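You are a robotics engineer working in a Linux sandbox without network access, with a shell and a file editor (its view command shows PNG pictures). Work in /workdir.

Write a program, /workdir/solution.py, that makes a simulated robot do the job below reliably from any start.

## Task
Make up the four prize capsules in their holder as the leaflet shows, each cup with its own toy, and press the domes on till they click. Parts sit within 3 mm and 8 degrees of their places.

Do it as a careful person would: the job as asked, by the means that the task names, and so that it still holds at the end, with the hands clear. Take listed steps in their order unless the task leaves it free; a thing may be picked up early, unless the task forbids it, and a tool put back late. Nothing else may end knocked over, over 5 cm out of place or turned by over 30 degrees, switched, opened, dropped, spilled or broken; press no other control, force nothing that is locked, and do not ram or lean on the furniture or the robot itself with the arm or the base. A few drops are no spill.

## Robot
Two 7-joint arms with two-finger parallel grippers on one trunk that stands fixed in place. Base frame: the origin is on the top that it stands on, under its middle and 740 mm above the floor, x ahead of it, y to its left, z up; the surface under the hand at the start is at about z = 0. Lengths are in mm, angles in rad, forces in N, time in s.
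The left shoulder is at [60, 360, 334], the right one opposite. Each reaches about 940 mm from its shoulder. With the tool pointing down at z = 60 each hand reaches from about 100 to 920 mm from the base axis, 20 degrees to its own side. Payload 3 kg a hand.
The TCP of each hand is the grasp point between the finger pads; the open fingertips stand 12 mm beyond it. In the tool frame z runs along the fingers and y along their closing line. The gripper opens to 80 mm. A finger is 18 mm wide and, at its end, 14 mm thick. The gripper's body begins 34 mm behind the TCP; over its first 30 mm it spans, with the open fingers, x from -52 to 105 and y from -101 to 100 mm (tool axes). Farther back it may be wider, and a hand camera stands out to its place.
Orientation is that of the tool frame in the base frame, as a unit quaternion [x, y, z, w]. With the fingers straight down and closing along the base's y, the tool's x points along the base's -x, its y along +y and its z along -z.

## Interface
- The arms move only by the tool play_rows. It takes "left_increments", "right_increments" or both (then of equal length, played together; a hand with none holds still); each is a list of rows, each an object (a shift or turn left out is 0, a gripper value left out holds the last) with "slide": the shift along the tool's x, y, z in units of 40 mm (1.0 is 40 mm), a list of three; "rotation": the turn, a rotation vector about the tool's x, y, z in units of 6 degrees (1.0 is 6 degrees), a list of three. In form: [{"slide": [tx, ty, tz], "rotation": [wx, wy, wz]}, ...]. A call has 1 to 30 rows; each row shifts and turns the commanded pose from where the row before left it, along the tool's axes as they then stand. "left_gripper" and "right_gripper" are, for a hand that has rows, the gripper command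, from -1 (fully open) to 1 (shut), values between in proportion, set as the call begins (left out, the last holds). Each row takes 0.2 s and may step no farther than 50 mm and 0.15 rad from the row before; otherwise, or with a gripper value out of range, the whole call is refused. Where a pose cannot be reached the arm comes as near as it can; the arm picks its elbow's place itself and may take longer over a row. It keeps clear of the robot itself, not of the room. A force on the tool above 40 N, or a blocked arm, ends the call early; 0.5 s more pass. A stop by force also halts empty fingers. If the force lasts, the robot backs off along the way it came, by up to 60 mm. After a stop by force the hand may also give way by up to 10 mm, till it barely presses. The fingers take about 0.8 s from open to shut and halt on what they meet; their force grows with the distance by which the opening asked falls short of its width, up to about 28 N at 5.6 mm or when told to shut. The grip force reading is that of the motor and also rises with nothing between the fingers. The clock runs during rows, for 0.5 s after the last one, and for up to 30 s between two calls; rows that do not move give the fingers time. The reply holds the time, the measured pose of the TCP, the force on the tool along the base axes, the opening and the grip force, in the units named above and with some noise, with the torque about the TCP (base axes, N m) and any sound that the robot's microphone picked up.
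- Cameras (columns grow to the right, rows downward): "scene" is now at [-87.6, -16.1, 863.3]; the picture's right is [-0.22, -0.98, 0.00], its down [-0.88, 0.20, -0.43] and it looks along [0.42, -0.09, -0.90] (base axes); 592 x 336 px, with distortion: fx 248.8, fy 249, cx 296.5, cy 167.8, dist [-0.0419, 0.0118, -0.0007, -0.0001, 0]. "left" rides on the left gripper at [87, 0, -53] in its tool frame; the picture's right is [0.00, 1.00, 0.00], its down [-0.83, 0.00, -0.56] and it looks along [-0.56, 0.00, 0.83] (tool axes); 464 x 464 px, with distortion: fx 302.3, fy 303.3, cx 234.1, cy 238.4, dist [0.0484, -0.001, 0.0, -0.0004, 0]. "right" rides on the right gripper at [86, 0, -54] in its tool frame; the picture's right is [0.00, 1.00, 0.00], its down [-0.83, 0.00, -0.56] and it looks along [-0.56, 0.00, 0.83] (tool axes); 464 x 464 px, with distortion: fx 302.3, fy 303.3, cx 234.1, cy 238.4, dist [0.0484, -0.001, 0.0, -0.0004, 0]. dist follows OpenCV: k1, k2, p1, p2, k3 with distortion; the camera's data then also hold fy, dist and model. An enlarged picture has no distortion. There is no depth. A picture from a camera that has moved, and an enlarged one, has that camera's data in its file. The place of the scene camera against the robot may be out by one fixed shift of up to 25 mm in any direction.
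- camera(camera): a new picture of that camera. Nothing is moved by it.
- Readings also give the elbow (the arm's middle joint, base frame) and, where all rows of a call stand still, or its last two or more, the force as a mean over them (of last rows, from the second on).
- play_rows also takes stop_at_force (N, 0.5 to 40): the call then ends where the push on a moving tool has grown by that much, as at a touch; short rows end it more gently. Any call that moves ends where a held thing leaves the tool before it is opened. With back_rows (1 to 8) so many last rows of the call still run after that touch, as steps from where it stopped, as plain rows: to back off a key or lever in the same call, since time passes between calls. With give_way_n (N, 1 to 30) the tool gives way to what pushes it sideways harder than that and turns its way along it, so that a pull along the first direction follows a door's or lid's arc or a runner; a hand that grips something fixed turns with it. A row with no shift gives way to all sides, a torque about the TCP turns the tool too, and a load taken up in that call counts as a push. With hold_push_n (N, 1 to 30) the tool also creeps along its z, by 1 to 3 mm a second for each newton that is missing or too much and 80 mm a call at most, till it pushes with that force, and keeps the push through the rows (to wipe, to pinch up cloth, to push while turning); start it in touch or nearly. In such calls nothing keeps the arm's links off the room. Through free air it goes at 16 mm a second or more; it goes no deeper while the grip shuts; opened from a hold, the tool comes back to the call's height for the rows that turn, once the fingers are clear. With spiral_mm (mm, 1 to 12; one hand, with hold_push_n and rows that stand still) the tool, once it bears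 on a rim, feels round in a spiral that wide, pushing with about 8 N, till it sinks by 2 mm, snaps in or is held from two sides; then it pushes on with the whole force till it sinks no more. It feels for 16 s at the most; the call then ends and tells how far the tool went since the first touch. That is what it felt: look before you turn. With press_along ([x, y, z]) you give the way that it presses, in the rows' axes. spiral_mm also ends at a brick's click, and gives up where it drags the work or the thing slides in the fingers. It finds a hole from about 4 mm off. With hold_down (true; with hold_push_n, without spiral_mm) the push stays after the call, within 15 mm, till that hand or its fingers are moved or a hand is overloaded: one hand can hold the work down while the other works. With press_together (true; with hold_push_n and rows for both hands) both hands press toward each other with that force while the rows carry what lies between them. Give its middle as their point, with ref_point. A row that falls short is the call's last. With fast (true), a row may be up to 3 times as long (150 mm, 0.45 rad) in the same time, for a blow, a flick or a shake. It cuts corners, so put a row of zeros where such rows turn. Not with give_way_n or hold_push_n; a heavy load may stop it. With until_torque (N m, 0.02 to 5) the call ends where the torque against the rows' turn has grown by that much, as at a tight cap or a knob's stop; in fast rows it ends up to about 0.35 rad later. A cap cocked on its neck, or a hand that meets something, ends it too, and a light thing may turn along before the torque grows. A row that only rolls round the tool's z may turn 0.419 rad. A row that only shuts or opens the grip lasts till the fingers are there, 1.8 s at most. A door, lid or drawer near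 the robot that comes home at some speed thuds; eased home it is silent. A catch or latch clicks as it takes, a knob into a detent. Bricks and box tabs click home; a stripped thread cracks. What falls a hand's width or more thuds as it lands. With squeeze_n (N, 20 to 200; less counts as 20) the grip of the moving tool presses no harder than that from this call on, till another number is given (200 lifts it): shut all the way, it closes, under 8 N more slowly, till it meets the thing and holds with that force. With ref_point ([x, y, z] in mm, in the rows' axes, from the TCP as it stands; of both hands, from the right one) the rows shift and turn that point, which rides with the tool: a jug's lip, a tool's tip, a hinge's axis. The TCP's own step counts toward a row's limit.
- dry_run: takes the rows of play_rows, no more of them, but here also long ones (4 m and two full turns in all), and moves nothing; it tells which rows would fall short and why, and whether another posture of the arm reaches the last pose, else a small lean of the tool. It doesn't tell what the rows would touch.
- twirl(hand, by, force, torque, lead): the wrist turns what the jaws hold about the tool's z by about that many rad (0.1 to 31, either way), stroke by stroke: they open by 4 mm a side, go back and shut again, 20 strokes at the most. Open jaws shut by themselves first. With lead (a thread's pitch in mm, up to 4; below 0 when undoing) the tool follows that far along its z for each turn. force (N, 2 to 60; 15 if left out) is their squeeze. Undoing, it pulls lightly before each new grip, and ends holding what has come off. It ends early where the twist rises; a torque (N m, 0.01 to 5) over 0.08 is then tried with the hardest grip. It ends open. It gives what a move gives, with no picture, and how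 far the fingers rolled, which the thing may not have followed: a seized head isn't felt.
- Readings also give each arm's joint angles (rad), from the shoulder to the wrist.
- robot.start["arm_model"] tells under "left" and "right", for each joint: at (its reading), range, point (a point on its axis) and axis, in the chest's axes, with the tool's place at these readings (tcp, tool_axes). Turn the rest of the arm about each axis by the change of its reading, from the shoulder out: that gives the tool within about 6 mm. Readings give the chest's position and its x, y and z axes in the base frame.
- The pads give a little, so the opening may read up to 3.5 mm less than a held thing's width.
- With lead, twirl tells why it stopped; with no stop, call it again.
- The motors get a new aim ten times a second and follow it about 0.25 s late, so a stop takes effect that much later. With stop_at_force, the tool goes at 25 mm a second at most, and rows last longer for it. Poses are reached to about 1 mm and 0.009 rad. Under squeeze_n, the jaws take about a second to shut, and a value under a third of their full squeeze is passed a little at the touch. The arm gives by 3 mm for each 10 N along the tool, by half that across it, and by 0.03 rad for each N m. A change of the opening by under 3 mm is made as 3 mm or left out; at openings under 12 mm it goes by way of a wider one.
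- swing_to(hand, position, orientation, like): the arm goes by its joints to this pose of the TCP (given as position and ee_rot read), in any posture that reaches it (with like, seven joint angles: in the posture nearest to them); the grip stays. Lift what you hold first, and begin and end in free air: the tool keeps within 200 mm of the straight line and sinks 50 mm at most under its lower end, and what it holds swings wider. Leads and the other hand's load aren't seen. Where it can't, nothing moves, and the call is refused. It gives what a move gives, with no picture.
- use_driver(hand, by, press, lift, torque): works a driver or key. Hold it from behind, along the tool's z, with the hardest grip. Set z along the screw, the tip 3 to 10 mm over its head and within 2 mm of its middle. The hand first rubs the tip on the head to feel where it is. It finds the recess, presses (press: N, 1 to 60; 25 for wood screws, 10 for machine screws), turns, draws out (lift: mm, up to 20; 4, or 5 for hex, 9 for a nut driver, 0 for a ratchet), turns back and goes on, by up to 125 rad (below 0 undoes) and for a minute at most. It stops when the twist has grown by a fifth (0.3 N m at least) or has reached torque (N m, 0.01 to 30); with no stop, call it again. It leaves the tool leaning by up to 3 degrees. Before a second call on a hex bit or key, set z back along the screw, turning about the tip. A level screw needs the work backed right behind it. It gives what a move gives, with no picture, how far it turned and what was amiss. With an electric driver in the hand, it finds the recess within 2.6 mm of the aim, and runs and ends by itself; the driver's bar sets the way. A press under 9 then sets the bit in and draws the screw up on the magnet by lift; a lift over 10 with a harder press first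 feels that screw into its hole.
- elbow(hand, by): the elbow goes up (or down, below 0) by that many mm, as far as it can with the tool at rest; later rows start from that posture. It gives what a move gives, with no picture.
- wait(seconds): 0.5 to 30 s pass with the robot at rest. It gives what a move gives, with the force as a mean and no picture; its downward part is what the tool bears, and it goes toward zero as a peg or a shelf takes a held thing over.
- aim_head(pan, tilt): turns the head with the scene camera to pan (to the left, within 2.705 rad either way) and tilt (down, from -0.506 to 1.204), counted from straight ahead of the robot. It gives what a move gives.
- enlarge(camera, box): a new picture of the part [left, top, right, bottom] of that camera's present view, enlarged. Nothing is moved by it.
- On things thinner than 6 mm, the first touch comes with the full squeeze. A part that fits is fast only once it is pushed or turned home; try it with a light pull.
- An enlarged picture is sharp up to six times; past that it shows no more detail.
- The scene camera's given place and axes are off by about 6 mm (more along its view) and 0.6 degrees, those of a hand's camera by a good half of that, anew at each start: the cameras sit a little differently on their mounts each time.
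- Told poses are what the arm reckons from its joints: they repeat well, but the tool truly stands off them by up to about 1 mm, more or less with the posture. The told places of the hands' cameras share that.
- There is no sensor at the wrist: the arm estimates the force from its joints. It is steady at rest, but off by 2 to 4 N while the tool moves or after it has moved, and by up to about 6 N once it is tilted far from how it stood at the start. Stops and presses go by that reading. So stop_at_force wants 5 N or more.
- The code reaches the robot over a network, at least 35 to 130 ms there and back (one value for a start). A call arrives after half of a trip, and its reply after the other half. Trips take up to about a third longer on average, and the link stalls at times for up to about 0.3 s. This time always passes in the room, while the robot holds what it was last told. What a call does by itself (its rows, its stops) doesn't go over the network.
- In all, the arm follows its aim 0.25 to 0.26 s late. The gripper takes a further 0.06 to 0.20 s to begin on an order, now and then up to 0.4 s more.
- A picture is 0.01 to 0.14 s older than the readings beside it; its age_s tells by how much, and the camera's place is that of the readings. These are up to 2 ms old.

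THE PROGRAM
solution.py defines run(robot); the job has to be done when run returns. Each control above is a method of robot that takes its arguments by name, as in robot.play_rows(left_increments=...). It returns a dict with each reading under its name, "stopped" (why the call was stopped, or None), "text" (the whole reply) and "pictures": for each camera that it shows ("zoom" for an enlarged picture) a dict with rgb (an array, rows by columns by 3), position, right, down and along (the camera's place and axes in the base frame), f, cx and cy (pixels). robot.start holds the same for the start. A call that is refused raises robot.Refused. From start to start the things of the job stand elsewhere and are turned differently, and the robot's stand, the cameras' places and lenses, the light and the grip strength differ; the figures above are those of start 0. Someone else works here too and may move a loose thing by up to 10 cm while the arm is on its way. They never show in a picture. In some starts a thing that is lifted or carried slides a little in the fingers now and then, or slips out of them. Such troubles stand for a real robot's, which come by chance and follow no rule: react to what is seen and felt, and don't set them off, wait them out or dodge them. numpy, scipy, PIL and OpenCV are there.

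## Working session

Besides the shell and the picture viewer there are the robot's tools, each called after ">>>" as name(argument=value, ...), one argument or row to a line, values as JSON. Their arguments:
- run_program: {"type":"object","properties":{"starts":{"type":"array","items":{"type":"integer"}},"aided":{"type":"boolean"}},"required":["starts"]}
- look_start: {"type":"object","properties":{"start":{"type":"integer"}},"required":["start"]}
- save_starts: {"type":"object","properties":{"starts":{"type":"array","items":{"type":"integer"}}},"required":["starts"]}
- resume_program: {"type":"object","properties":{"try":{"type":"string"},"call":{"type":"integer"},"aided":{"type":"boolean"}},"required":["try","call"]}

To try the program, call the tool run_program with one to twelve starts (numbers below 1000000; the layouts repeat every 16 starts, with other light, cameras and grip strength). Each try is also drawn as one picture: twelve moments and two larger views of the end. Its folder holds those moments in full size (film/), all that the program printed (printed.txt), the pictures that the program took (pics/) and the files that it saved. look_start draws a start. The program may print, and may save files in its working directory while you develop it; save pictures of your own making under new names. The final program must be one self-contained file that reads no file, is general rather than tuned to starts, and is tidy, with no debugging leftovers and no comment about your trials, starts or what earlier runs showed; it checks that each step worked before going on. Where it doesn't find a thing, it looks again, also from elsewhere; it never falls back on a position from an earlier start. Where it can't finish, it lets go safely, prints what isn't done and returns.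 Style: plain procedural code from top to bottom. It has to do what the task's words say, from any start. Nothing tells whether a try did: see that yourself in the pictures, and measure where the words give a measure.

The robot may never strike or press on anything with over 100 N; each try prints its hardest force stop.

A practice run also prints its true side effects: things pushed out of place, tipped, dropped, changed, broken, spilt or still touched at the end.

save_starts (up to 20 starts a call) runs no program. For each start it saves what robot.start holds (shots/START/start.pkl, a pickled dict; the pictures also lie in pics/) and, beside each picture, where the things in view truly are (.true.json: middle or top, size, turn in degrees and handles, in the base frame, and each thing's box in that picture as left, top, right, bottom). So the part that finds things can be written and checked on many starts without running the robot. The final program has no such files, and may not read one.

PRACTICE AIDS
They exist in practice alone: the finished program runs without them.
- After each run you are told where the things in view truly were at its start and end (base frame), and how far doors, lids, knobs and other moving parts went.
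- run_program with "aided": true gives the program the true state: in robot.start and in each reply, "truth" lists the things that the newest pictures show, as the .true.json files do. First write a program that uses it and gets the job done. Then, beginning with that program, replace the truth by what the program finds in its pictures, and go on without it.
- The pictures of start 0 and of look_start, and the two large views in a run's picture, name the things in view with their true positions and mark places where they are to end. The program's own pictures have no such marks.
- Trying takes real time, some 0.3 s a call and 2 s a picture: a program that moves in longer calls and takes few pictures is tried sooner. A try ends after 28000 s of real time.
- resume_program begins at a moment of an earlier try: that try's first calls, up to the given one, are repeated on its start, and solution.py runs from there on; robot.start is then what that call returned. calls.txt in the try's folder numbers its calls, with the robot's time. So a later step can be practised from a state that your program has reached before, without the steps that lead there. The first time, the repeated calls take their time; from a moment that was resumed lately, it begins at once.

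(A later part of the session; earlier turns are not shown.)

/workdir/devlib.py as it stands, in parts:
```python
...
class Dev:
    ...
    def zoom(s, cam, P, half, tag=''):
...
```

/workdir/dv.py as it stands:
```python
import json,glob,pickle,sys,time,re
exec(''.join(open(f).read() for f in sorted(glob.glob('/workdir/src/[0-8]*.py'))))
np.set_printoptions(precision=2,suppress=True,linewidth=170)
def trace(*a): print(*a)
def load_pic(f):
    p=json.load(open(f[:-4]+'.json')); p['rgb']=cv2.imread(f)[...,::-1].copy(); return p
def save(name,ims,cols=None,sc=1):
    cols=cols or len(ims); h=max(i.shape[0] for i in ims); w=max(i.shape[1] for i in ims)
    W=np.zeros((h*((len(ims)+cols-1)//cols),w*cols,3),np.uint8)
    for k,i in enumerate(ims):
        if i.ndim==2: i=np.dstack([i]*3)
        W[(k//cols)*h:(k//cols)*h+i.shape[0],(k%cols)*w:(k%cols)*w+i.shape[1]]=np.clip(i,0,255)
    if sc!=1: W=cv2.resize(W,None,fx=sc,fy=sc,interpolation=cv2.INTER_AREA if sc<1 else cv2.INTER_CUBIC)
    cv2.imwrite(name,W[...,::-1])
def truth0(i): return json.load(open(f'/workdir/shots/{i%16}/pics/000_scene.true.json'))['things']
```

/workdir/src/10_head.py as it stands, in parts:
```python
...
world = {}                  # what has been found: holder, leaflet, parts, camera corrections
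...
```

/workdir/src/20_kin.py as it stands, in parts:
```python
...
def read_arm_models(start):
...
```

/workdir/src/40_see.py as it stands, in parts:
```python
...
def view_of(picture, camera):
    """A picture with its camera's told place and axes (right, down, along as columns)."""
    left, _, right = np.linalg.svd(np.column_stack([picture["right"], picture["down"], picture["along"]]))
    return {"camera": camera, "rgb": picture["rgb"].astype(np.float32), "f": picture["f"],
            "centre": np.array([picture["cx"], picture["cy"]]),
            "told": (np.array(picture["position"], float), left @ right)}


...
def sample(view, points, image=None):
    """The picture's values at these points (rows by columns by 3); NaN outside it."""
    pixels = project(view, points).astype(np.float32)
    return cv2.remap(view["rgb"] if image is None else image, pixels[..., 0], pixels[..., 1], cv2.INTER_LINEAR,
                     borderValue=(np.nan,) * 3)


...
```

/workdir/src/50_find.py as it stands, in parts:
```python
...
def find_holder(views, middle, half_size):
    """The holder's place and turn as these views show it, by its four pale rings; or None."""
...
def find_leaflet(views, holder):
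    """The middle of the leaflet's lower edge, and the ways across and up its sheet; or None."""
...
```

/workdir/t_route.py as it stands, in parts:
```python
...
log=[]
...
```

```bash
cd /workdir && ls; ls runs; cat e8.py; cat t_cal.py; cat t_eye.py; cat t_band.py
```

```text
__pycache__
ba.py
build.sh
devlib.py
dv.py
e2.py
e3.py
e4.py
e5.py
e6.py
e7.py
e8.py
fix2_left.npy
fix2_right.npy
fix_left.npy
fix_right.npy
mk.sh
mont.py
pics
prof.py
prof2.py
prof3.py
runs
shots
solution.py
src
start0
t_band.py
t_cal.py
t_col.py
t_eye.py
t_find.py
t_hard.py
t_kin.py
t_kin2.py
t_lean.py
t_mos.py
t_r2.py
t_route.py
tab.py
vis.py
002_start14
003_start14
004_start14
005_start14
006_start14
007_start14
008_start14
009_start0
010_start0
011_start0
011_start1
011_start2
011_start3
011_start4
011_start5
011_start6
011_start7

SHEET=(420,297)
import pickle
def trace(*a): pass
def skyline(): return [[0,0,1e4,280]]
def run(robot):
    now.update(robot.start, robot=robot, snaps=0); read_arm_models(robot.start)
    for h in HANDS: take_aim_from_readings(h)
    for h in HANDS: move(h, at(position(h),390))
    for h in HANDS: park(h, -0.38*np.sign(shoulder(h)[1]))
    call('aim_head',pan=0,tilt=1.1); r=call('camera',camera='scene')
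    L={'truth':r['truth'],'scene':r['pictures']['scene'],'tiles':[],'start':{k:v for k,v in robot.start.items() if k!='pictures'}}
    for top in (110,190):
        for left in (100,230,360):
            L['tiles'].append(call('enlarge',camera='scene',box=[left,top,left+150,top+85])['pictures']['zoom'])
    l=[t for t in r['truth'] if t['name']=='capsule leaflet'][0]; b=l['box']
    c=[(b[0]+b[2])/2,(b[1]+b[3])/2]
    L['leaf']=call('enlarge',camera='scene',box=[int(c[0]-85),int(c[1]-50),int(c[0]+85),int(c[1]+50)])['pictures']['zoom']
    pickle.dump(L,open('log.pkl','wb'))
from dv import *
L=pickle.load(open('runs/005_start14/log.pkl','rb'))
M=pickle.load(open('runs/006_start14/log.pkl','rb'))
for h in HANDS:
    VV=[view_of(l['pic'],h) for l in L if l['cam']==h]
    H,sh=fit_camera(h,VV[3:6],np.array([338,-27,0.]),[5]*3+[.006]*3+[10,10,.05]); print(h,H*[1,1,57],sh,world[h+' fix']*[1,1,1,57,57,57]); np.save(f'fix2_{h}.npy',world[h+' fix'])
ims=[]
for k,l in enumerate(M):
    kind='cup' if 'cup' in l['tag'] else 'dome' if 'dome' in l['tag'] else None
    if not kind: continue
    v=view_of(l['pic'],l['cam']); tcp=np.array(l['pose'][0]); st=l['tag'][len(kind):]
    if st=='at': g=tcp[2]
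    if st in('pre','at','after') and kind=='dome':
        foot=at(tcp,34 if st=='after' else 0); f0=measure_band(v,kind,foot,8,(-2,0),True)[0]
        def outl(t):
            BANDS['dome']=(t[3],1.1,t[4],t[5],(-1,1)); return [(v,*band_outline(v,kind,t[:3]))]
        n,sh=fit_outlines(outl,[*f0[:2],foot[2]+.4,25.8,.5,1.1],[3,3,.01,1,1,1],(6,4,3,2,2)); print(k,l['tag'],n-[*foot,0,0,0],round(sh,2))
        if k in (24,31):
            im=cv2.resize((v['rgb']-v['rgb'].mean((0,1)))*2.5+128,None,fx=2,fy=2)
            for p in outl(n)[0][1]: cv2.circle(im,tuple(np.round(p*2+.5).astype(int)),1,(255,0,0),-1)
            ims.append(im[100:900,100:850])
        BANDS['dome']=(25.8,1.1,.5,1.1,(-1,1))
    if st in('held','over','down') and kind=='cup':
        foot=at(tcp,tcp[2]-g+0.5)+[1.2,1,0]
        n,sh=fit_outlines(lambda t:[(v,*band_outline(v,kind,t[:3],(0,0),t[3:]))],[*foot,0,0],[3,3,.01,3,3],(12,9,6,4,3,2)); print(k,l['tag'],n-[*at(tcp,foot[2]),0,0],round(sh,2))
save('pics/a.png',ims)
from dv import *
from scipy.optimize import least_squares
L=pickle.load(open('runs/008_start14/log.pkl','rb')); world['left fix']=np.load('fix2_left.npy')
TR={'doll':(403,150,90),'frog':(402,149,-94),'chick':(401,150,-91),'cat':(399,150,79)}
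ims=[]
for toy,(x,y,yaw) in TR.items():
    obs=[]
    for l in L:
        if not l['tag'].startswith(toy): continue
        v=view_of(l['pic'],'left'); S=dark_spots(v,np.array([x,y,20.])); im=v['rgb'].copy()
        for p in S: cv2.circle(im,tuple(np.round(p).astype(int)),20,(0,255,255),3); obs.append((v,p))
        ims.append(im)
    def res(t):
        f=heading(t[2]); s=heading(t[2]+np.pi/2); E=np.array([at(t[:2]+k*t[3]*s,t[4]) for k in(-1,1)])
        return np.concatenate([min(project(v,E)-p,key=np.linalg.norm) for v,p in obs])
    a=np.radians(yaw-90)
    o=least_squares(res,[*(np.array([x,y])+9*heading(a)),a,4.5,24],loss='cauchy',f_scale=4)
    print(toy,len(obs),o.x[:2]-[x,y],np.degrees(o.x[2]),o.x[3:],np.round(o.fun))
save('pics/a.png',ims,7,0.36)
from dv import *
L=pickle.load(open('runs/006_start14/log.pkl','rb'))
for h in HANDS: world[h+' fix']=np.load(f'fix_{h}.npy')[:6]
print(L[0].keys(), L[0]['pose'])
for k,l in enumerate(L):
    kind='cup' if 'cup' in l['tag'] else 'dome' if 'dome' in l['tag'] else None
    if not kind: continue
    v=view_of(l['pic'],l['cam']); tcp=np.array(l['pose'][0]); st=l['tag'][len(kind):]
    g=24 if kind=='cup' else 13.5
    foot=at(tcp,0 if st in('pre','at') else (12 if kind=='cup' else 34) if st=='after' else tcp[2]-g)
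    if st=='pre': foot=at(l['P'],0)
    t0=time.time(); a=measure_band(v,kind,foot,8); t1=time.time(); b=measure_band(v,kind,foot,8,(0,3,6),True)
    print(k,l['tag'],a[0]-foot,round(a[2],2),'|',b[0]-foot,np.degrees(b[1]),round(b[2],2),round(t1-t0,2),round(time.time()-t1,2))
    if kind=='dome' and st=='over':
        a=measure_band(v,'cup',at(tcp,12),4); print('    cup',a[0]-at(tcp,12),a[2])
```

View /workdir/start0/pics/000_scene.png

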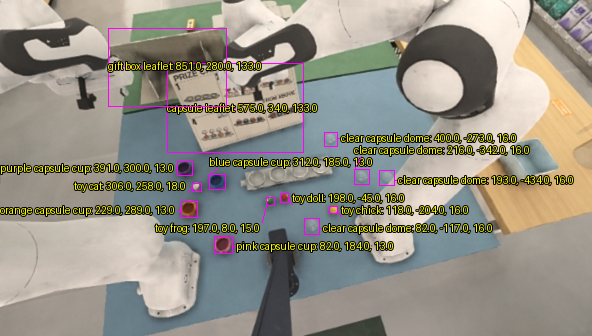

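```bash
cd /workdir && ls runs/011_start0/pics runs/009_start0 runs/009_start0/pics runs/002_start14/pics pics | head -120; cat t_find.py; cat e5.py
```

```text
pics:
a.png
all0.png
all1.png
ba_left.png
ba_right.png
m.png
m2.png

runs/002_start14/pics:
000_left.json
000_left.png
000_right.json
000_right.png
000_scene.json
000_scene.png

runs/009_start0:
calls.txt
film
film.png
mast.pkl
pics
printed.txt
solution.py

runs/009_start0/pics:
000_left.json
000_left.png
000_right.json
000_right.png
000_scene.json
000_scene.png
007_scene.json
007_scene.png
109_zoom.json
109_zoom.png

runs/011_start0/pics:
000_left.json
000_left.png
000_right.json
000_right.png
000_scene.json
000_scene.png
007_scene.json
007_scene.png
008_zoom.json
008_zoom.png
009_zoom.json
009_zoom.png
010_zoom.json
010_zoom.png
011_zoom.json
011_zoom.png
012_zoom.json
012_zoom.png
013_zoom.json
013_zoom.png
from dv import *
NAMES={'pink capsule cup':'pink cup','blue capsule cup':'blue cup','orange capsule cup':'orange cup','purple capsule cup':'purple cup','toy doll':'doll','toy cat':'cat','toy chick':'chick','toy frog':'frog','clear capsule dome':'dome'}
for i in range(8):
    read_arm_models(pickle.load(open(f'shots/{i}/start.pkl','rb')))
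    V=[view_of(load_pic(f),'scene') for f in sorted(glob.glob(f'runs/011_start{i}/pics/*zoom.png'))]
    t0=time.time()
    world['holder']=find_holder(V,(340,0),(160,520)); world['leaflet']=find_leaflet(V,world['holder'])
    l=[t for t in truth0(i) if t['name']=='capsule leaflet'][0]; a=np.radians(l['yaw'])
    print(i,'leaf',world['leaflet'][0][:2]-(np.array(l['centre'][:2])-96*heading(a+np.pi/2)),round(np.degrees(bearing(world['leaflet'][1]))-l['yaw'],1))
    F=find_parts(V,(300,-50),(310,720)); out=[]
    for sc,n,p in F:
        T=[t for t in truth0(i) if NAMES.get(t['name'])==n]
        d=min([p-t['centre'][:2] for t in T],key=np.linalg.norm,default=np.array([999,999]))
        out.append(f"{n[:4]} {sc:.2f} "+(f"({d[0]:.0f},{d[1]:.0f})" if np.linalg.norm(d)<52 else f"XX{p.round()}"))
    print('  ',' '.join(out),round(time.time()-t0,1))
def run(robot):
    d = Dev(robot)
    print(robot.start['text'][:400])
    S=np.array([340.3,90.5])
    def tr():
        r = robot.enlarge(camera='left', box=[150,260,318,428])
        print('     ', [(t['name'].split()[-1],t['centre'],t['yaw'],t['tilt']) for t in r['truth'] if np.hypot(*(np.array(t['centre'][:2])-S))<15])
    tr()
    for z in (70,62,56,52,50): d.move('left',[*S,z],down(),step=3); tr()
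    for i in range(14):
        r=d.show(robot.play_rows(left_increments=[{'slide':[0,0,0.25/40]}]*4+[{}]*2),'left'); tr()
        if 'snap' in r['text']: break
    d.show(robot.wait(seconds=3),'left'); tr()
    for i in range(3):
        r=d.show(robot.play_rows(left_increments=[{'slide':[0,0,-0.5/40]}]*4+[{}]*2),'left'); tr()
    d.grip('left',62); tr()
    d.move('left',[*S,100],down()); tr()
```

```bash
cd /workdir && python3 - <<'E'
from dv import *
import pickle
ims=[]
for i in range(4):
    read_arm_models(pickle.load(open(f'shots/{i}/start.pkl','rb')))
    V=[view_of(load_pic(f),'scene') for f in sorted(glob.glob(f'runs/011_start{i}/pics/*zoom.png'))]
    world['holder']=find_holder(V,(340,0),(160,520)); world['leaflet']=find_leaflet(V,world['holder'])
    foot,ac,up=world['leaflet']
    u,v=np.meshgrid(np.arange(-230,230,0.7),np.arange(320,-20,-0.7))
    G=foot+u[...,None]*ac+v[...,None]*up
    J=np.full(G.shape,np.nan,np.float32)
    for w in V:
        p=sample(w,G); J=np.where(np.isnan(p),J,p)
    p=load_pic(f'runs/011_start{i}/pics/007_scene.png'); w=view_of(p,'scene'); p=sample(w,G); J=np.where(np.isnan(J),p,J)
    ims.append(np.nan_to_num(J))
save('pics/a.png',ims,2)
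E
cat mont.py; cat e4.py | head -80
```

```text
holder (np.float32(32.558365), array([290.5, -69. ,   0. ]))
leaflet width 435.61364687780895
holder (np.float32(32.80992), array([ 328.  , -136.5 ,   -0.01]))
leaflet width 434.05328689383737
holder (np.float32(31.140558), array([346., -93.,   0.]))
leaflet width 426.7568439841439
holder (np.float32(33.07672), array([ 334., -120.,    0.]))
leaflet width 431.8354943745256
import sys
from PIL import Image, ImageDraw
out=sys.argv[1]; cols=int(sys.argv[2]); sc=float(sys.argv[3]); fs=sys.argv[4:]
ims=[Image.open(f).convert('RGB') for f in fs]
ims=[i.resize((int(i.width*sc),int(i.height*sc)),Image.LANCZOS) for i in ims]
w=max(i.width for i in ims); h=max(i.height for i in ims)
W=Image.new('RGB',(w*cols,h*((len(ims)+cols-1)//cols)))
for k,i in enumerate(ims):
    ImageDraw.Draw(i).text((2,2),'/'.join(fs[k].split('/')[-3::2]),fill=(255,255,0))
    W.paste(i,((k%cols)*w,(k//cols)*h))
W.save(out)
def run(robot):
    d = Dev(robot)
    d.move('left', [400, 450, 330], down())
    d.move('right', [400, -450, 330], down())
    S=[np.array([340.3,-29.5+80*(1.5-k)]) for k in range(4)]
    def carry(hand,a,za,b,zb,gap,yaw0=0,yaw1=0,tag=''):
        d.move(hand,[*a,110],down(yaw0),**{hand+'_gripper':1-(gap+20)/40})
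        d.move(hand,[*a,za+35],down(yaw0))
        d.zoom(hand,[*a,15],45,tag+'pre')
        d.move(hand,[*a,za],down(yaw0),step=10)
        d.zoom(hand,[*a,15],45,tag+'at')
        d.grip(hand,0,squeeze_n=20)
        d.move(hand,[*a,100],down(yaw0),step=20)
        d.zoom(hand,[*a,100-za+15],45,tag+'held')
        d.move(hand,[*b,100],down(yaw1),step=30)
        d.zoom(hand,[*b,70],70,tag+'over')
        d.move(hand,[*b,zb+12],down(yaw1),step=10)
        d.move(hand,[*b,zb],down(yaw1),step=2,stop_at_force=6)
        d.show(robot.wait(seconds=0.5),hand)
        d.zoom(hand,[*b,35],45,tag+'down')
    def leave(hand,b,gap,yaw1=0,tag=''):
        d.grip(hand,gap)
        d.move(hand,[*b,100],down(yaw1),step=20)
        d.zoom(hand,[*b,35],45,tag+'after')
    carry('left',[434,398],24,S[0],33,52,tag='cup'); leave('left',S[0],62,tag='cup'); d.truth('pink')
    carry('left',[471,305],24,S[3],33,52,tag='cup'); leave('left',S[3],62,tag='cup'); d.truth('purple')
    carry('left',[253,74],29,S[0],48,26,tag='doll'); leave('left',S[0],40,tag='doll'); d.truth('doll')
    carry('left',[183,-90],28,S[3],48,26,yaw0=-78,yaw1=0,tag='frog'); leave('left',S[3],40,tag='frog'); d.truth('frog')
    carry('left',[434,-33],13.5,S[0],44,53,tag='dome'); d.truth('dome')
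    d.show(robot.play_rows(left_increments=[{}]*15,hold_push_n=25),'left','press'); d.truth('dome')
    leave('left',S[0],62,tag='dome'); d.truth('dome')
    d.move('left', [400, 450, 330], down())
    carry('right',[391,-345],13.5,S[3],44,53,tag='dome'); leave('right',S[3],62,tag='dome'); d.truth('dome')
    d.grip('right',0)
    d.move('right',[*S[3],70],down(),step=2,stop_at_force=6)
    for f in (8,14,20,28):
        d.show(robot.play_rows(right_increments=[{}]*8,hold_push_n=f),'right','press')
    d.move('right',[*S[3],120],down(),right_gripper=-1)
    d.zoom('right',[*S[3],35],45,'end'); d.truth('')
    d.save()
```

View /workdir/pics/a.png

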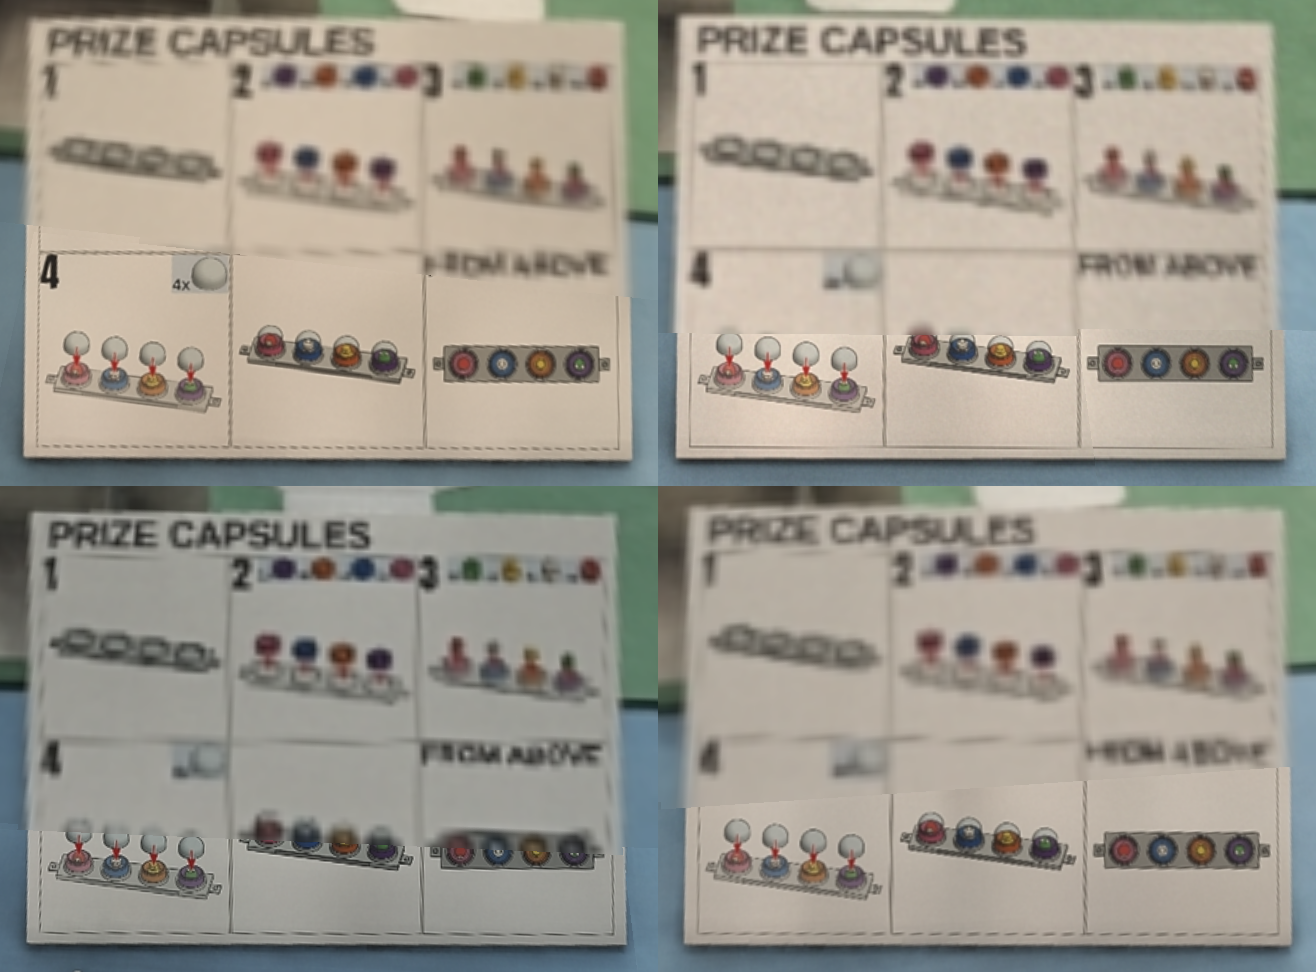

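```bash
cd /workdir && python3 - <<'E'
from dv import *
for t in truth0(0): print(t)
L=pickle.load(open('runs/005_start14/log.pkl','rb'))
for l in L[:9]: print(l['tag'],l['cam'],l['pose'],l['pic']['f'],l['pic']['rgb'].shape)
s=pickle.load(open('shots/0/start.pkl','rb')); print(s.keys(), s['pictures'].keys(), s['pictures']['left'].keys())
E
cat t_route.py; cat runs/007_start14/printed.txt | tail -40
```

```text
{'name': 'pink capsule cup', 'centre': [82.0, 184.0, 13.0], 'size': [52.0, 52.0, 26.0], 'yaw': 34.0, 'tilt': 0, 'foot_top_z': [0.0, 26.0], 'box': [214, 236, 232, 253]}
{'name': 'toy doll', 'centre': [198.0, -45.0, 16.0], 'size': [26.0, 26.0, 31.0], 'yaw': 23.0, 'tilt': 0, 'foot_top_z': [0.0, 31.0], 'box': [280, 193, 288, 202]}
{'name': 'blue capsule cup', 'centre': [312.0, 185.0, 13.0], 'size': [52.0, 52.0, 26.0], 'yaw': 163.0, 'tilt': 0, 'foot_top_z': [0.0, 26.0], 'box': [209, 174, 225, 189]}
{'name': 'toy cat', 'centre': [306.0, 258.0, 18.0], 'size': [24.0, 24.0, 35.0], 'yaw': 11.0, 'tilt': 0, 'foot_top_z': [0.0, 35.0], 'box': [192, 183, 201, 191]}
{'name': 'orange capsule cup', 'centre': [229.0, 289.0, 13.0], 'size': [52.0, 52.0, 26.0], 'yaw': -108.0, 'tilt': 0, 'foot_top_z': [0.0, 26.0], 'box': [181, 201, 197, 217]}
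{'name': 'toy chick', 'centre': [118.0, -204.0, 16.0], 'size': [26.0, 26.0, 32.0], 'yaw': 118.0, 'tilt': 0, 'foot_top_z': [0.0, 32.0], 'box': [329, 206, 337, 213]}
{'name': 'purple capsule cup', 'centre': [391.0, 300.0, 13.0], 'size': [52.0, 52.0, 26.0], 'yaw': -136.0, 'tilt': 0, 'foot_top_z': [0.0, 26.0], 'box': [177, 161, 192, 175]}
{'name': 'toy frog', 'centre': [197.0, 8.0, 15.0], 'size': [26.0, 26.0, 29.0], 'yaw': 126.0, 'tilt': 0, 'foot_top_z': [0.0, 29.0], 'box': [266, 197, 274, 205]}
{'name': 'clear capsule dome', 'centre': [216.0, -342.0, 16.0], 'size': [53.0, 53.0, 32.0], 'yaw': 37.0, 'tilt': 0, 'foot_top_z': [0.0, 32.0], 'box': [354, 169, 369, 184]}
{'name': 'clear capsule dome', 'centre': [400.0, -273.0, 16.0], 'size': [53.0, 53.0, 32.0], 'yaw': 149.0, 'tilt': 0, 'foot_top_z': [0.0, 32.0], 'box': [324, 132, 337, 146]}
{'name': 'clear capsule dome', 'centre': [82.0, -117.0, 16.0], 'size': [53.0, 53.0, 32.0], 'yaw': 34.0, 'tilt': 0, 'foot_top_z': [0.0, 32.0], 'box': [304, 218, 319, 234]}
{'name': 'clear capsule dome', 'centre': [193.0, -434.0, 16.0], 'size': [53.0, 53.0, 32.0], 'yaw': -82.0, 'tilt': 0, 'foot_top_z': [0.0, 32.0], 'box': [379, 170, 394, 185]}
{'name': 'capsule leaflet', 'centre': [575.0, 34.0, 133.0], 'size': [420.0, 193.0, 265.0], 'yaw': -83.0, 'tilt': 0, 'foot_top_z': [0.0, 265.0], 'box': [167, 63, 303, 152]}
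{'name': 'gift box leaflet', 'centre': [851.0, 280.0, 133.0], 'size': [420.0, 193.0, 265.0], 'yaw': 90.0, 'tilt': 0, 'foot_top_z': [0.0, 265.0], 'box': [108, 28, 226, 106]}
holder right ([333.4, -26.9, 180.4], [-0.004, 1.0, 0.0, -0.001]) 319.0 (464, 464, 3)
holder right ([333.4, -27.1, 180.2], [0.574, 0.819, -0.001, 0.0]) 314.9 (464, 464, 3)
holder right ([333.7, -26.5, 180.2], [-0.572, 0.82, 0.0, 0.001]) 314.9 (464, 464, 3)
holder right ([332.9, -27.2, 100.2], [-0.572, 0.82, 0.0, 0.001]) 311.7 (464, 464, 3)
holder right ([333.1, -27.4, 99.8], [0.573, 0.82, 0.001, -0.001]) 311.7 (464, 464, 3)
holder right ([332.7, -27.1, 100.5], [0.0, 1.0, 0.002, 0.0]) 311.7 (464, 464, 3)
holder right ([300.2, -27.0, 149.5], [0.0, 0.976, -0.003, 0.216]) 311.7 (464, 464, 3)
holder right ([399.3, -26.5, 150.4], [-0.002, 0.976, 0.001, -0.216]) 311.7 (464, 464, 3)
holder right ([333.4, 50.3, 119.4], [0.627, 0.748, -0.139, 0.165]) 311.7 (464, 464, 3)
dict_keys(['stopped', 'text', 't', 'left_position', 'left_ee_rot', 'left_wrist_force', 'left_ft_torque', 'left_finger_gap', 'left_grasp_force', 'left_joint angles', 'left_elbow', 'right_position', 'right_ee_rot', 'right_wrist_force', 'right_ft_torque', 'right_finger_gap', 'right_grasp_force', 'right_joint angles', 'right_elbow', 'chest position', 'chest axes', 'head pan, tilt', 'pictures', 'arm_model']) dict_keys(['scene', 'right', 'left']) dict_keys(['position', 'right', 'down', 'along', 'f', 'cx', 'cy', 'fy', 'dist', 'model', 'age_s', 'rgb'])
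import json,pickle,time,sys
exec(open('src/10_head.py').read()+open('src/20_kin.py').read()+open('src/30_move.py').read())
SHEET=(420,297)
np.set_printoptions(precision=2,suppress=True,linewidth=160)
log=[]
def trace(*a):
    if a[0]=='route': log.append(a[1])
def swing(hand,posture,target=None,yaw=None):
    now[hand+'_joint angles']=posture; now[hand+'_position']=forward(hand,posture)[2][0]; log.append(f"z{now[hand+'_position'][2]:.0f}"); return True
def skyline(): return SKY
Y=np.radians(np.arange(-180,180,15))
for i in map(int,sys.argv[1:]):
    s=pickle.load(open(f'shots/{i}/start.pkl','rb')); now.update(s); read_arm_models(s)
    T=json.load(open(f'shots/{i}/pics/000_scene.true.json'))['things']
    l=[t for t in T if t['name']=='capsule leaflet'][0]; a=np.radians(l['yaw']); ac=at(heading(a),0); back=at(heading(a+np.pi/2),0)
    world['leaflet']=(at(l['centre'],0)-96*back,ac,back*0.45+UP*0.893)
    seats=[np.array([340,l['centre'][1]-20+d]) for d in (120,40,-40,-120)]
    for h in HANDS: swing(h,parked_posture(h,-0.38*np.sign(shoulder(h)[1])))
    P=[t for t in T if 'leaflet' not in t['name']]
    for kind,low,gap,top,seatlow in (('cup',24,68,38,36),('toy',33,42,52,50),('dome',13.5,68,67,47)):
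      SKY=[[0,0,1e4,36]]+[[*q,36,top] for q in seats]
      for k,t in enumerate([t for t in P if kind in t['name']]):
        t0=time.time(); log.clear()
        posts=[[*u['centre'][:2],u['size'][0]/2,u['size'][2]] for u in P if u is not t]
        spot=np.array(t['centre'][:2])
        W=sorted(sum([ways_to(h,spot,low,low+46,Y,gap,posts) for h in HANDS],[]),key=lambda w:w['cost'])
        ok=False
        for w in W[:3]:
            try:
                if take_way(w): ok=True; break
            except Stuck as e: log.append(str(e))
        ok2=False
        if ok:
            h=w['hand']; now[h]['load']=low; log.append('|')
            V=ways_to(h,seats[k],seatlow,low+top+10,Y,gap,[])
            V.sort(key=lambda v:v['cost']+0.3*np.abs(v['posture']-joints(h)).max())
            for v in V[:3]:
                if take_way(v): ok2=True; break
            now[h]['load']=0
        if not ok2 or None in log or max(x for x in log if isinstance(x,int))>4 or time.time()-t0>3: print(i,kind,spot,len(W),w['hand'],round(w['cost'],1),ok,ok2,log,round(time.time()-t0,1))
1.30 times; it has an f, cx and cy of its own
      [('cup', [340.0, 89.0, 25.0], 25.0, 0), ('doll', [339.0, 92.0, 32.0], 45.0, 0), ('dome', [340.0, 91.0, 103.0], -105.0, 0)]
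left [340.3  90.5  70. ] -> [340.9, 90.0, 69.7] F [1.7, -1.5, -0.1] gap 51.5 None
      [('cup', [340.0, 89.0, 25.0], 25.0, 0), ('doll', [339.0, 92.0, 32.0], 45.0, 0), ('dome', [341.0, 90.0, 73.0], -104.0, 0)]
left [340.3  90.5  62. ] -> [339.9, 91.0, 62.6] F [1.0, -0.9, 0.3] gap 51.5 None
      [('cup', [340.0, 89.0, 25.0], 25.0, 0), ('doll', [339.0, 92.0, 32.0], 45.0, 0), ('dome', [340.0, 91.0, 65.0], -105.0, 0)]
left [340.3  90.5  56. ] -> [340.4, 90.5, 55.9] F [2.4, 0.7, 0.5] gap 51.5 None
      [('cup', [340.0, 89.0, 25.0], 25.0, 0), ('doll', [339.0, 92.0, 32.0], 45.0, 0), ('dome', [340.0, 91.0, 59.0], -104.0, 1)]
left [340.3  90.5  52. ] -> [340.6, 90.4, 51.8] F [1.0, 1.0, 1.7] gap 51.5 None
      [('cup', [340.0, 89.0, 25.0], 25.0, 0), ('doll', [339.0, 92.0, 32.0], 45.0, 0), ('dome', [341.0, 91.0, 55.0], -104.0, 0)]
left [340.3  90.5  50. ] -> [340.2, 90.4, 49.9] F [0.8, 1.6, 1.8] gap 51.5 None
      [('cup', [340.0, 91.0, 25.0], 27.0, 0), ('doll', [341.0, 96.0, 32.0], 41.0, 0), ('dome', [340.0, 91.0, 53.0], -104.0, 0)]
 t 121.5 [340.4, 90.3, 48.9] F [0.5, 1.6, 2.2] gap 51.5 22.6 q [0.625, 0.246, 0.101, 2.73, -0.187, 0.169, 0.909] []
      [('cup', [340.0, 91.0, 25.0], 27.0, 0), ('doll', [341.0, 96.0, 32.0], 41.0, 0), ('dome', [340.0, 91.0, 52.0], -104.0, 0)]
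 t 123.3 [340.4, 90.3, 48.9] F [0.6, 1.6, 2.2] gap 51.5 22.8 q [0.625, 0.246, 0.101, 2.73, -0.187, 0.169, 0.909] []
      [('cup', [340.0, 91.0, 25.0], 27.0, 0), ('doll', [341.0, 96.0, 32.0], 41.0, 0), ('dome', [340.0, 91.0, 52.0], -104.0, 0)]
 t 125.1 [340.5, 90.3, 48.8] F [0.7, 1.4, 4.5] gap 51.5 22.0 q [0.623, 0.246, 0.103, 2.73, -0.187, 0.168, 0.908] []
      [('cup', [340.0, 91.0, 25.0], 27.0, 0), ('doll', [341.0, 96.0, 32.0], 41.0, 0), ('dome', [340.0, 91.0, 51.0], -104.0, 0)]
 t 126.9 [340.5, 90.3, 48.8] F [0.8, 0.9, 4.9] gap 51.5 22.5 q [0.623, 0.246, 0.101, 2.73, -0.187, 0.168, 0.908] []
      [('cup', [340.0, 91.0, 25.0], 27.0, 0), ('doll', [341.0, 96.0, 32.0], 41.0, 0), ('dome', [340.0, 91.0, 51.0], -104.0, 0)]
 t 128.7 [340.3, 90.3, 48.7] F [2.2, 0.3, 5.3] gap 51.5 22.4 q [0.627, 0.246, 0.099, 2.73, -0.188, 0.168, 0.911] []
      [('cup', [340.0, 90.0, 25.0], 27.0, 0), ('doll', [341.0, 96.0, 32.0], 41.0, 0), ('dome', [340.0, 91.0, 51.0], -104.0, 0)]
 t 130.6 [340.3, 90.2, 47.1] F [0.8, 1.7, 9.1] gap 51.5 22.4 q [0.627, 0.251, 0.098, 2.73, -0.19, 0.159, 0.911] ['heard: snap']
      [('cup', [340.0, 91.0, 25.0], 27.0, 0), ('doll', [341.0, 96.0, 32.0], 41.0, 0), ('dome', [340.0, 91.0, 50.0], -104.0, 0)]
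 t 134.2 [340.5, 90.0, 47.1] F [1.3, 0.9, 8.7] gap 51.5 21.8 q [0.627, 0.253, 0.099, 2.73, -0.19, 0.159, 0.911] []
      [('cup', [340.0, 90.0, 25.0], 27.0, 0), ('doll', [341.0, 96.0, 32.0], 42.0, 0), ('dome', [340.0, 90.0, 50.0], -104.0, 0)]
 t 136.0 [340.2, 90.4, 47.2] F [1.6, 0.6, 2.1] gap 51.5 22.2 q [0.627, 0.251, 0.098, 2.73, -0.19, 0.164, 0.911] []
      [('cup', [340.0, 91.0, 25.0], 27.0, 0), ('doll', [340.0, 96.0, 32.0], 42.0, 0), ('dome', [340.0, 91.0, 50.0], -104.0, 0)]
 t 137.8 [340.1, 90.5, 48.7] F [1.6, 0.8, 0.2] gap 51.5 22.5 q [0.625, 0.244, 0.101, 2.731, -0.187, 0.169, 0.909] []
      [('cup', [340.0, 91.0, 27.0], 27.0, 0), ('doll', [340.0, 96.0, 33.0], 42.0, 0), ('dome', [340.0, 91.0, 52.0], -104.0, 0)]
 t 139.6 [340.2, 90.5, 50.8] F [1.0, 1.3, 0.8] gap 51.5 22.1 q [0.621, 0.237, 0.106, 2.733, -0.183, 0.175, 0.906] []
      [('cup', [340.0, 91.0, 29.0], 27.0, 0), ('doll', [340.0, 96.0, 35.0], 42.0, 0), ('dome', [340.0, 91.0, 54.0], -104.0, 0)]
grip t 142.0 [340.2, 90.5, 50.7] F [1.1, 1.3, 0.9] gap 62.5 0.1 q [0.621, 0.237, 0.106, 2.733, -0.183, 0.175, 0.906] []
      [('cup', [340.0, 90.0, 25.0], 26.0, 0), ('doll', [335.0, 90.0, 32.0], 40.0, 0), ('dome', [340.0, 90.0, 50.0], -105.0, 0)]
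left [340.3  90.5 100. ] -> [339.6, 90.6, 100.3] F [1.6, -2.2, -1.3] gap 62.5 None
      [('cup', [340.0, 90.0, 25.0], 26.0, 0), ('doll', [335.0, 90.0, 32.0], 40.0, 0), ('dome', [340.0, 90.0, 50.0], -105.0, 0)]
```

```bash
cd /workdir && python3 t_eye.py
```

```text
doll 14 [13.42  1.3 ] -178.56995246397503 [ 3.76 21.96] [ -35.  256.  -41. -122.   89.  150.   -1.    0.   -0.    1.  394.  -23.   60.  198.   16.  132.    2.    2.   -0.   -1.   -2.   -2.    1.   -1.    1.    2.    2.   -0.]
frog 17 [-6.65  2.05] -3.7962807650913337 [ 5.94 30.2 ] [   5.   -5.    4.   -6.  -14.   24.   -3.    0.   -4.    0.  183. -104.   -0.    1.   -0.    0.  175.  167.    1.    1.    1.    0.   -0.   -2.   -0.   -1.    1.    0.
    1.    0.    0.    3.   -0.    3.]
chick 23 [-6.97  1.15] -181.65378627071917 [ 4.21 27.18] [   0.   -2.    1.   -1.   32.   64.   -7.    3.   -7.    3.   25.  -65.  -31.  -65.  201. -140. -128.  171.   -1.    2.    1.    2. -119.  257.   17.   33.   -1.   -1.
    2.   -5. -126.   86.    0.   -3.   -0.   -2.   90.  138.    0.   -1.   -1.    1.    1.    1.    1.    2.]
cat 19 [11.24 -0.79] -12.37585187979002 [ 4.69 25.94] [ -68.  207.  -48.  296.  -22.  138.  -15.  143.   22.  -34.  111. -102.   67.  175.  119.  103.   -1.    0.   -1.  134.  283.  158.  117.   93.   -1.   -0.    1.  208.
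  100.  180. -120.  118.   -1.   -0.    1.   -1.    1.    1.]
```

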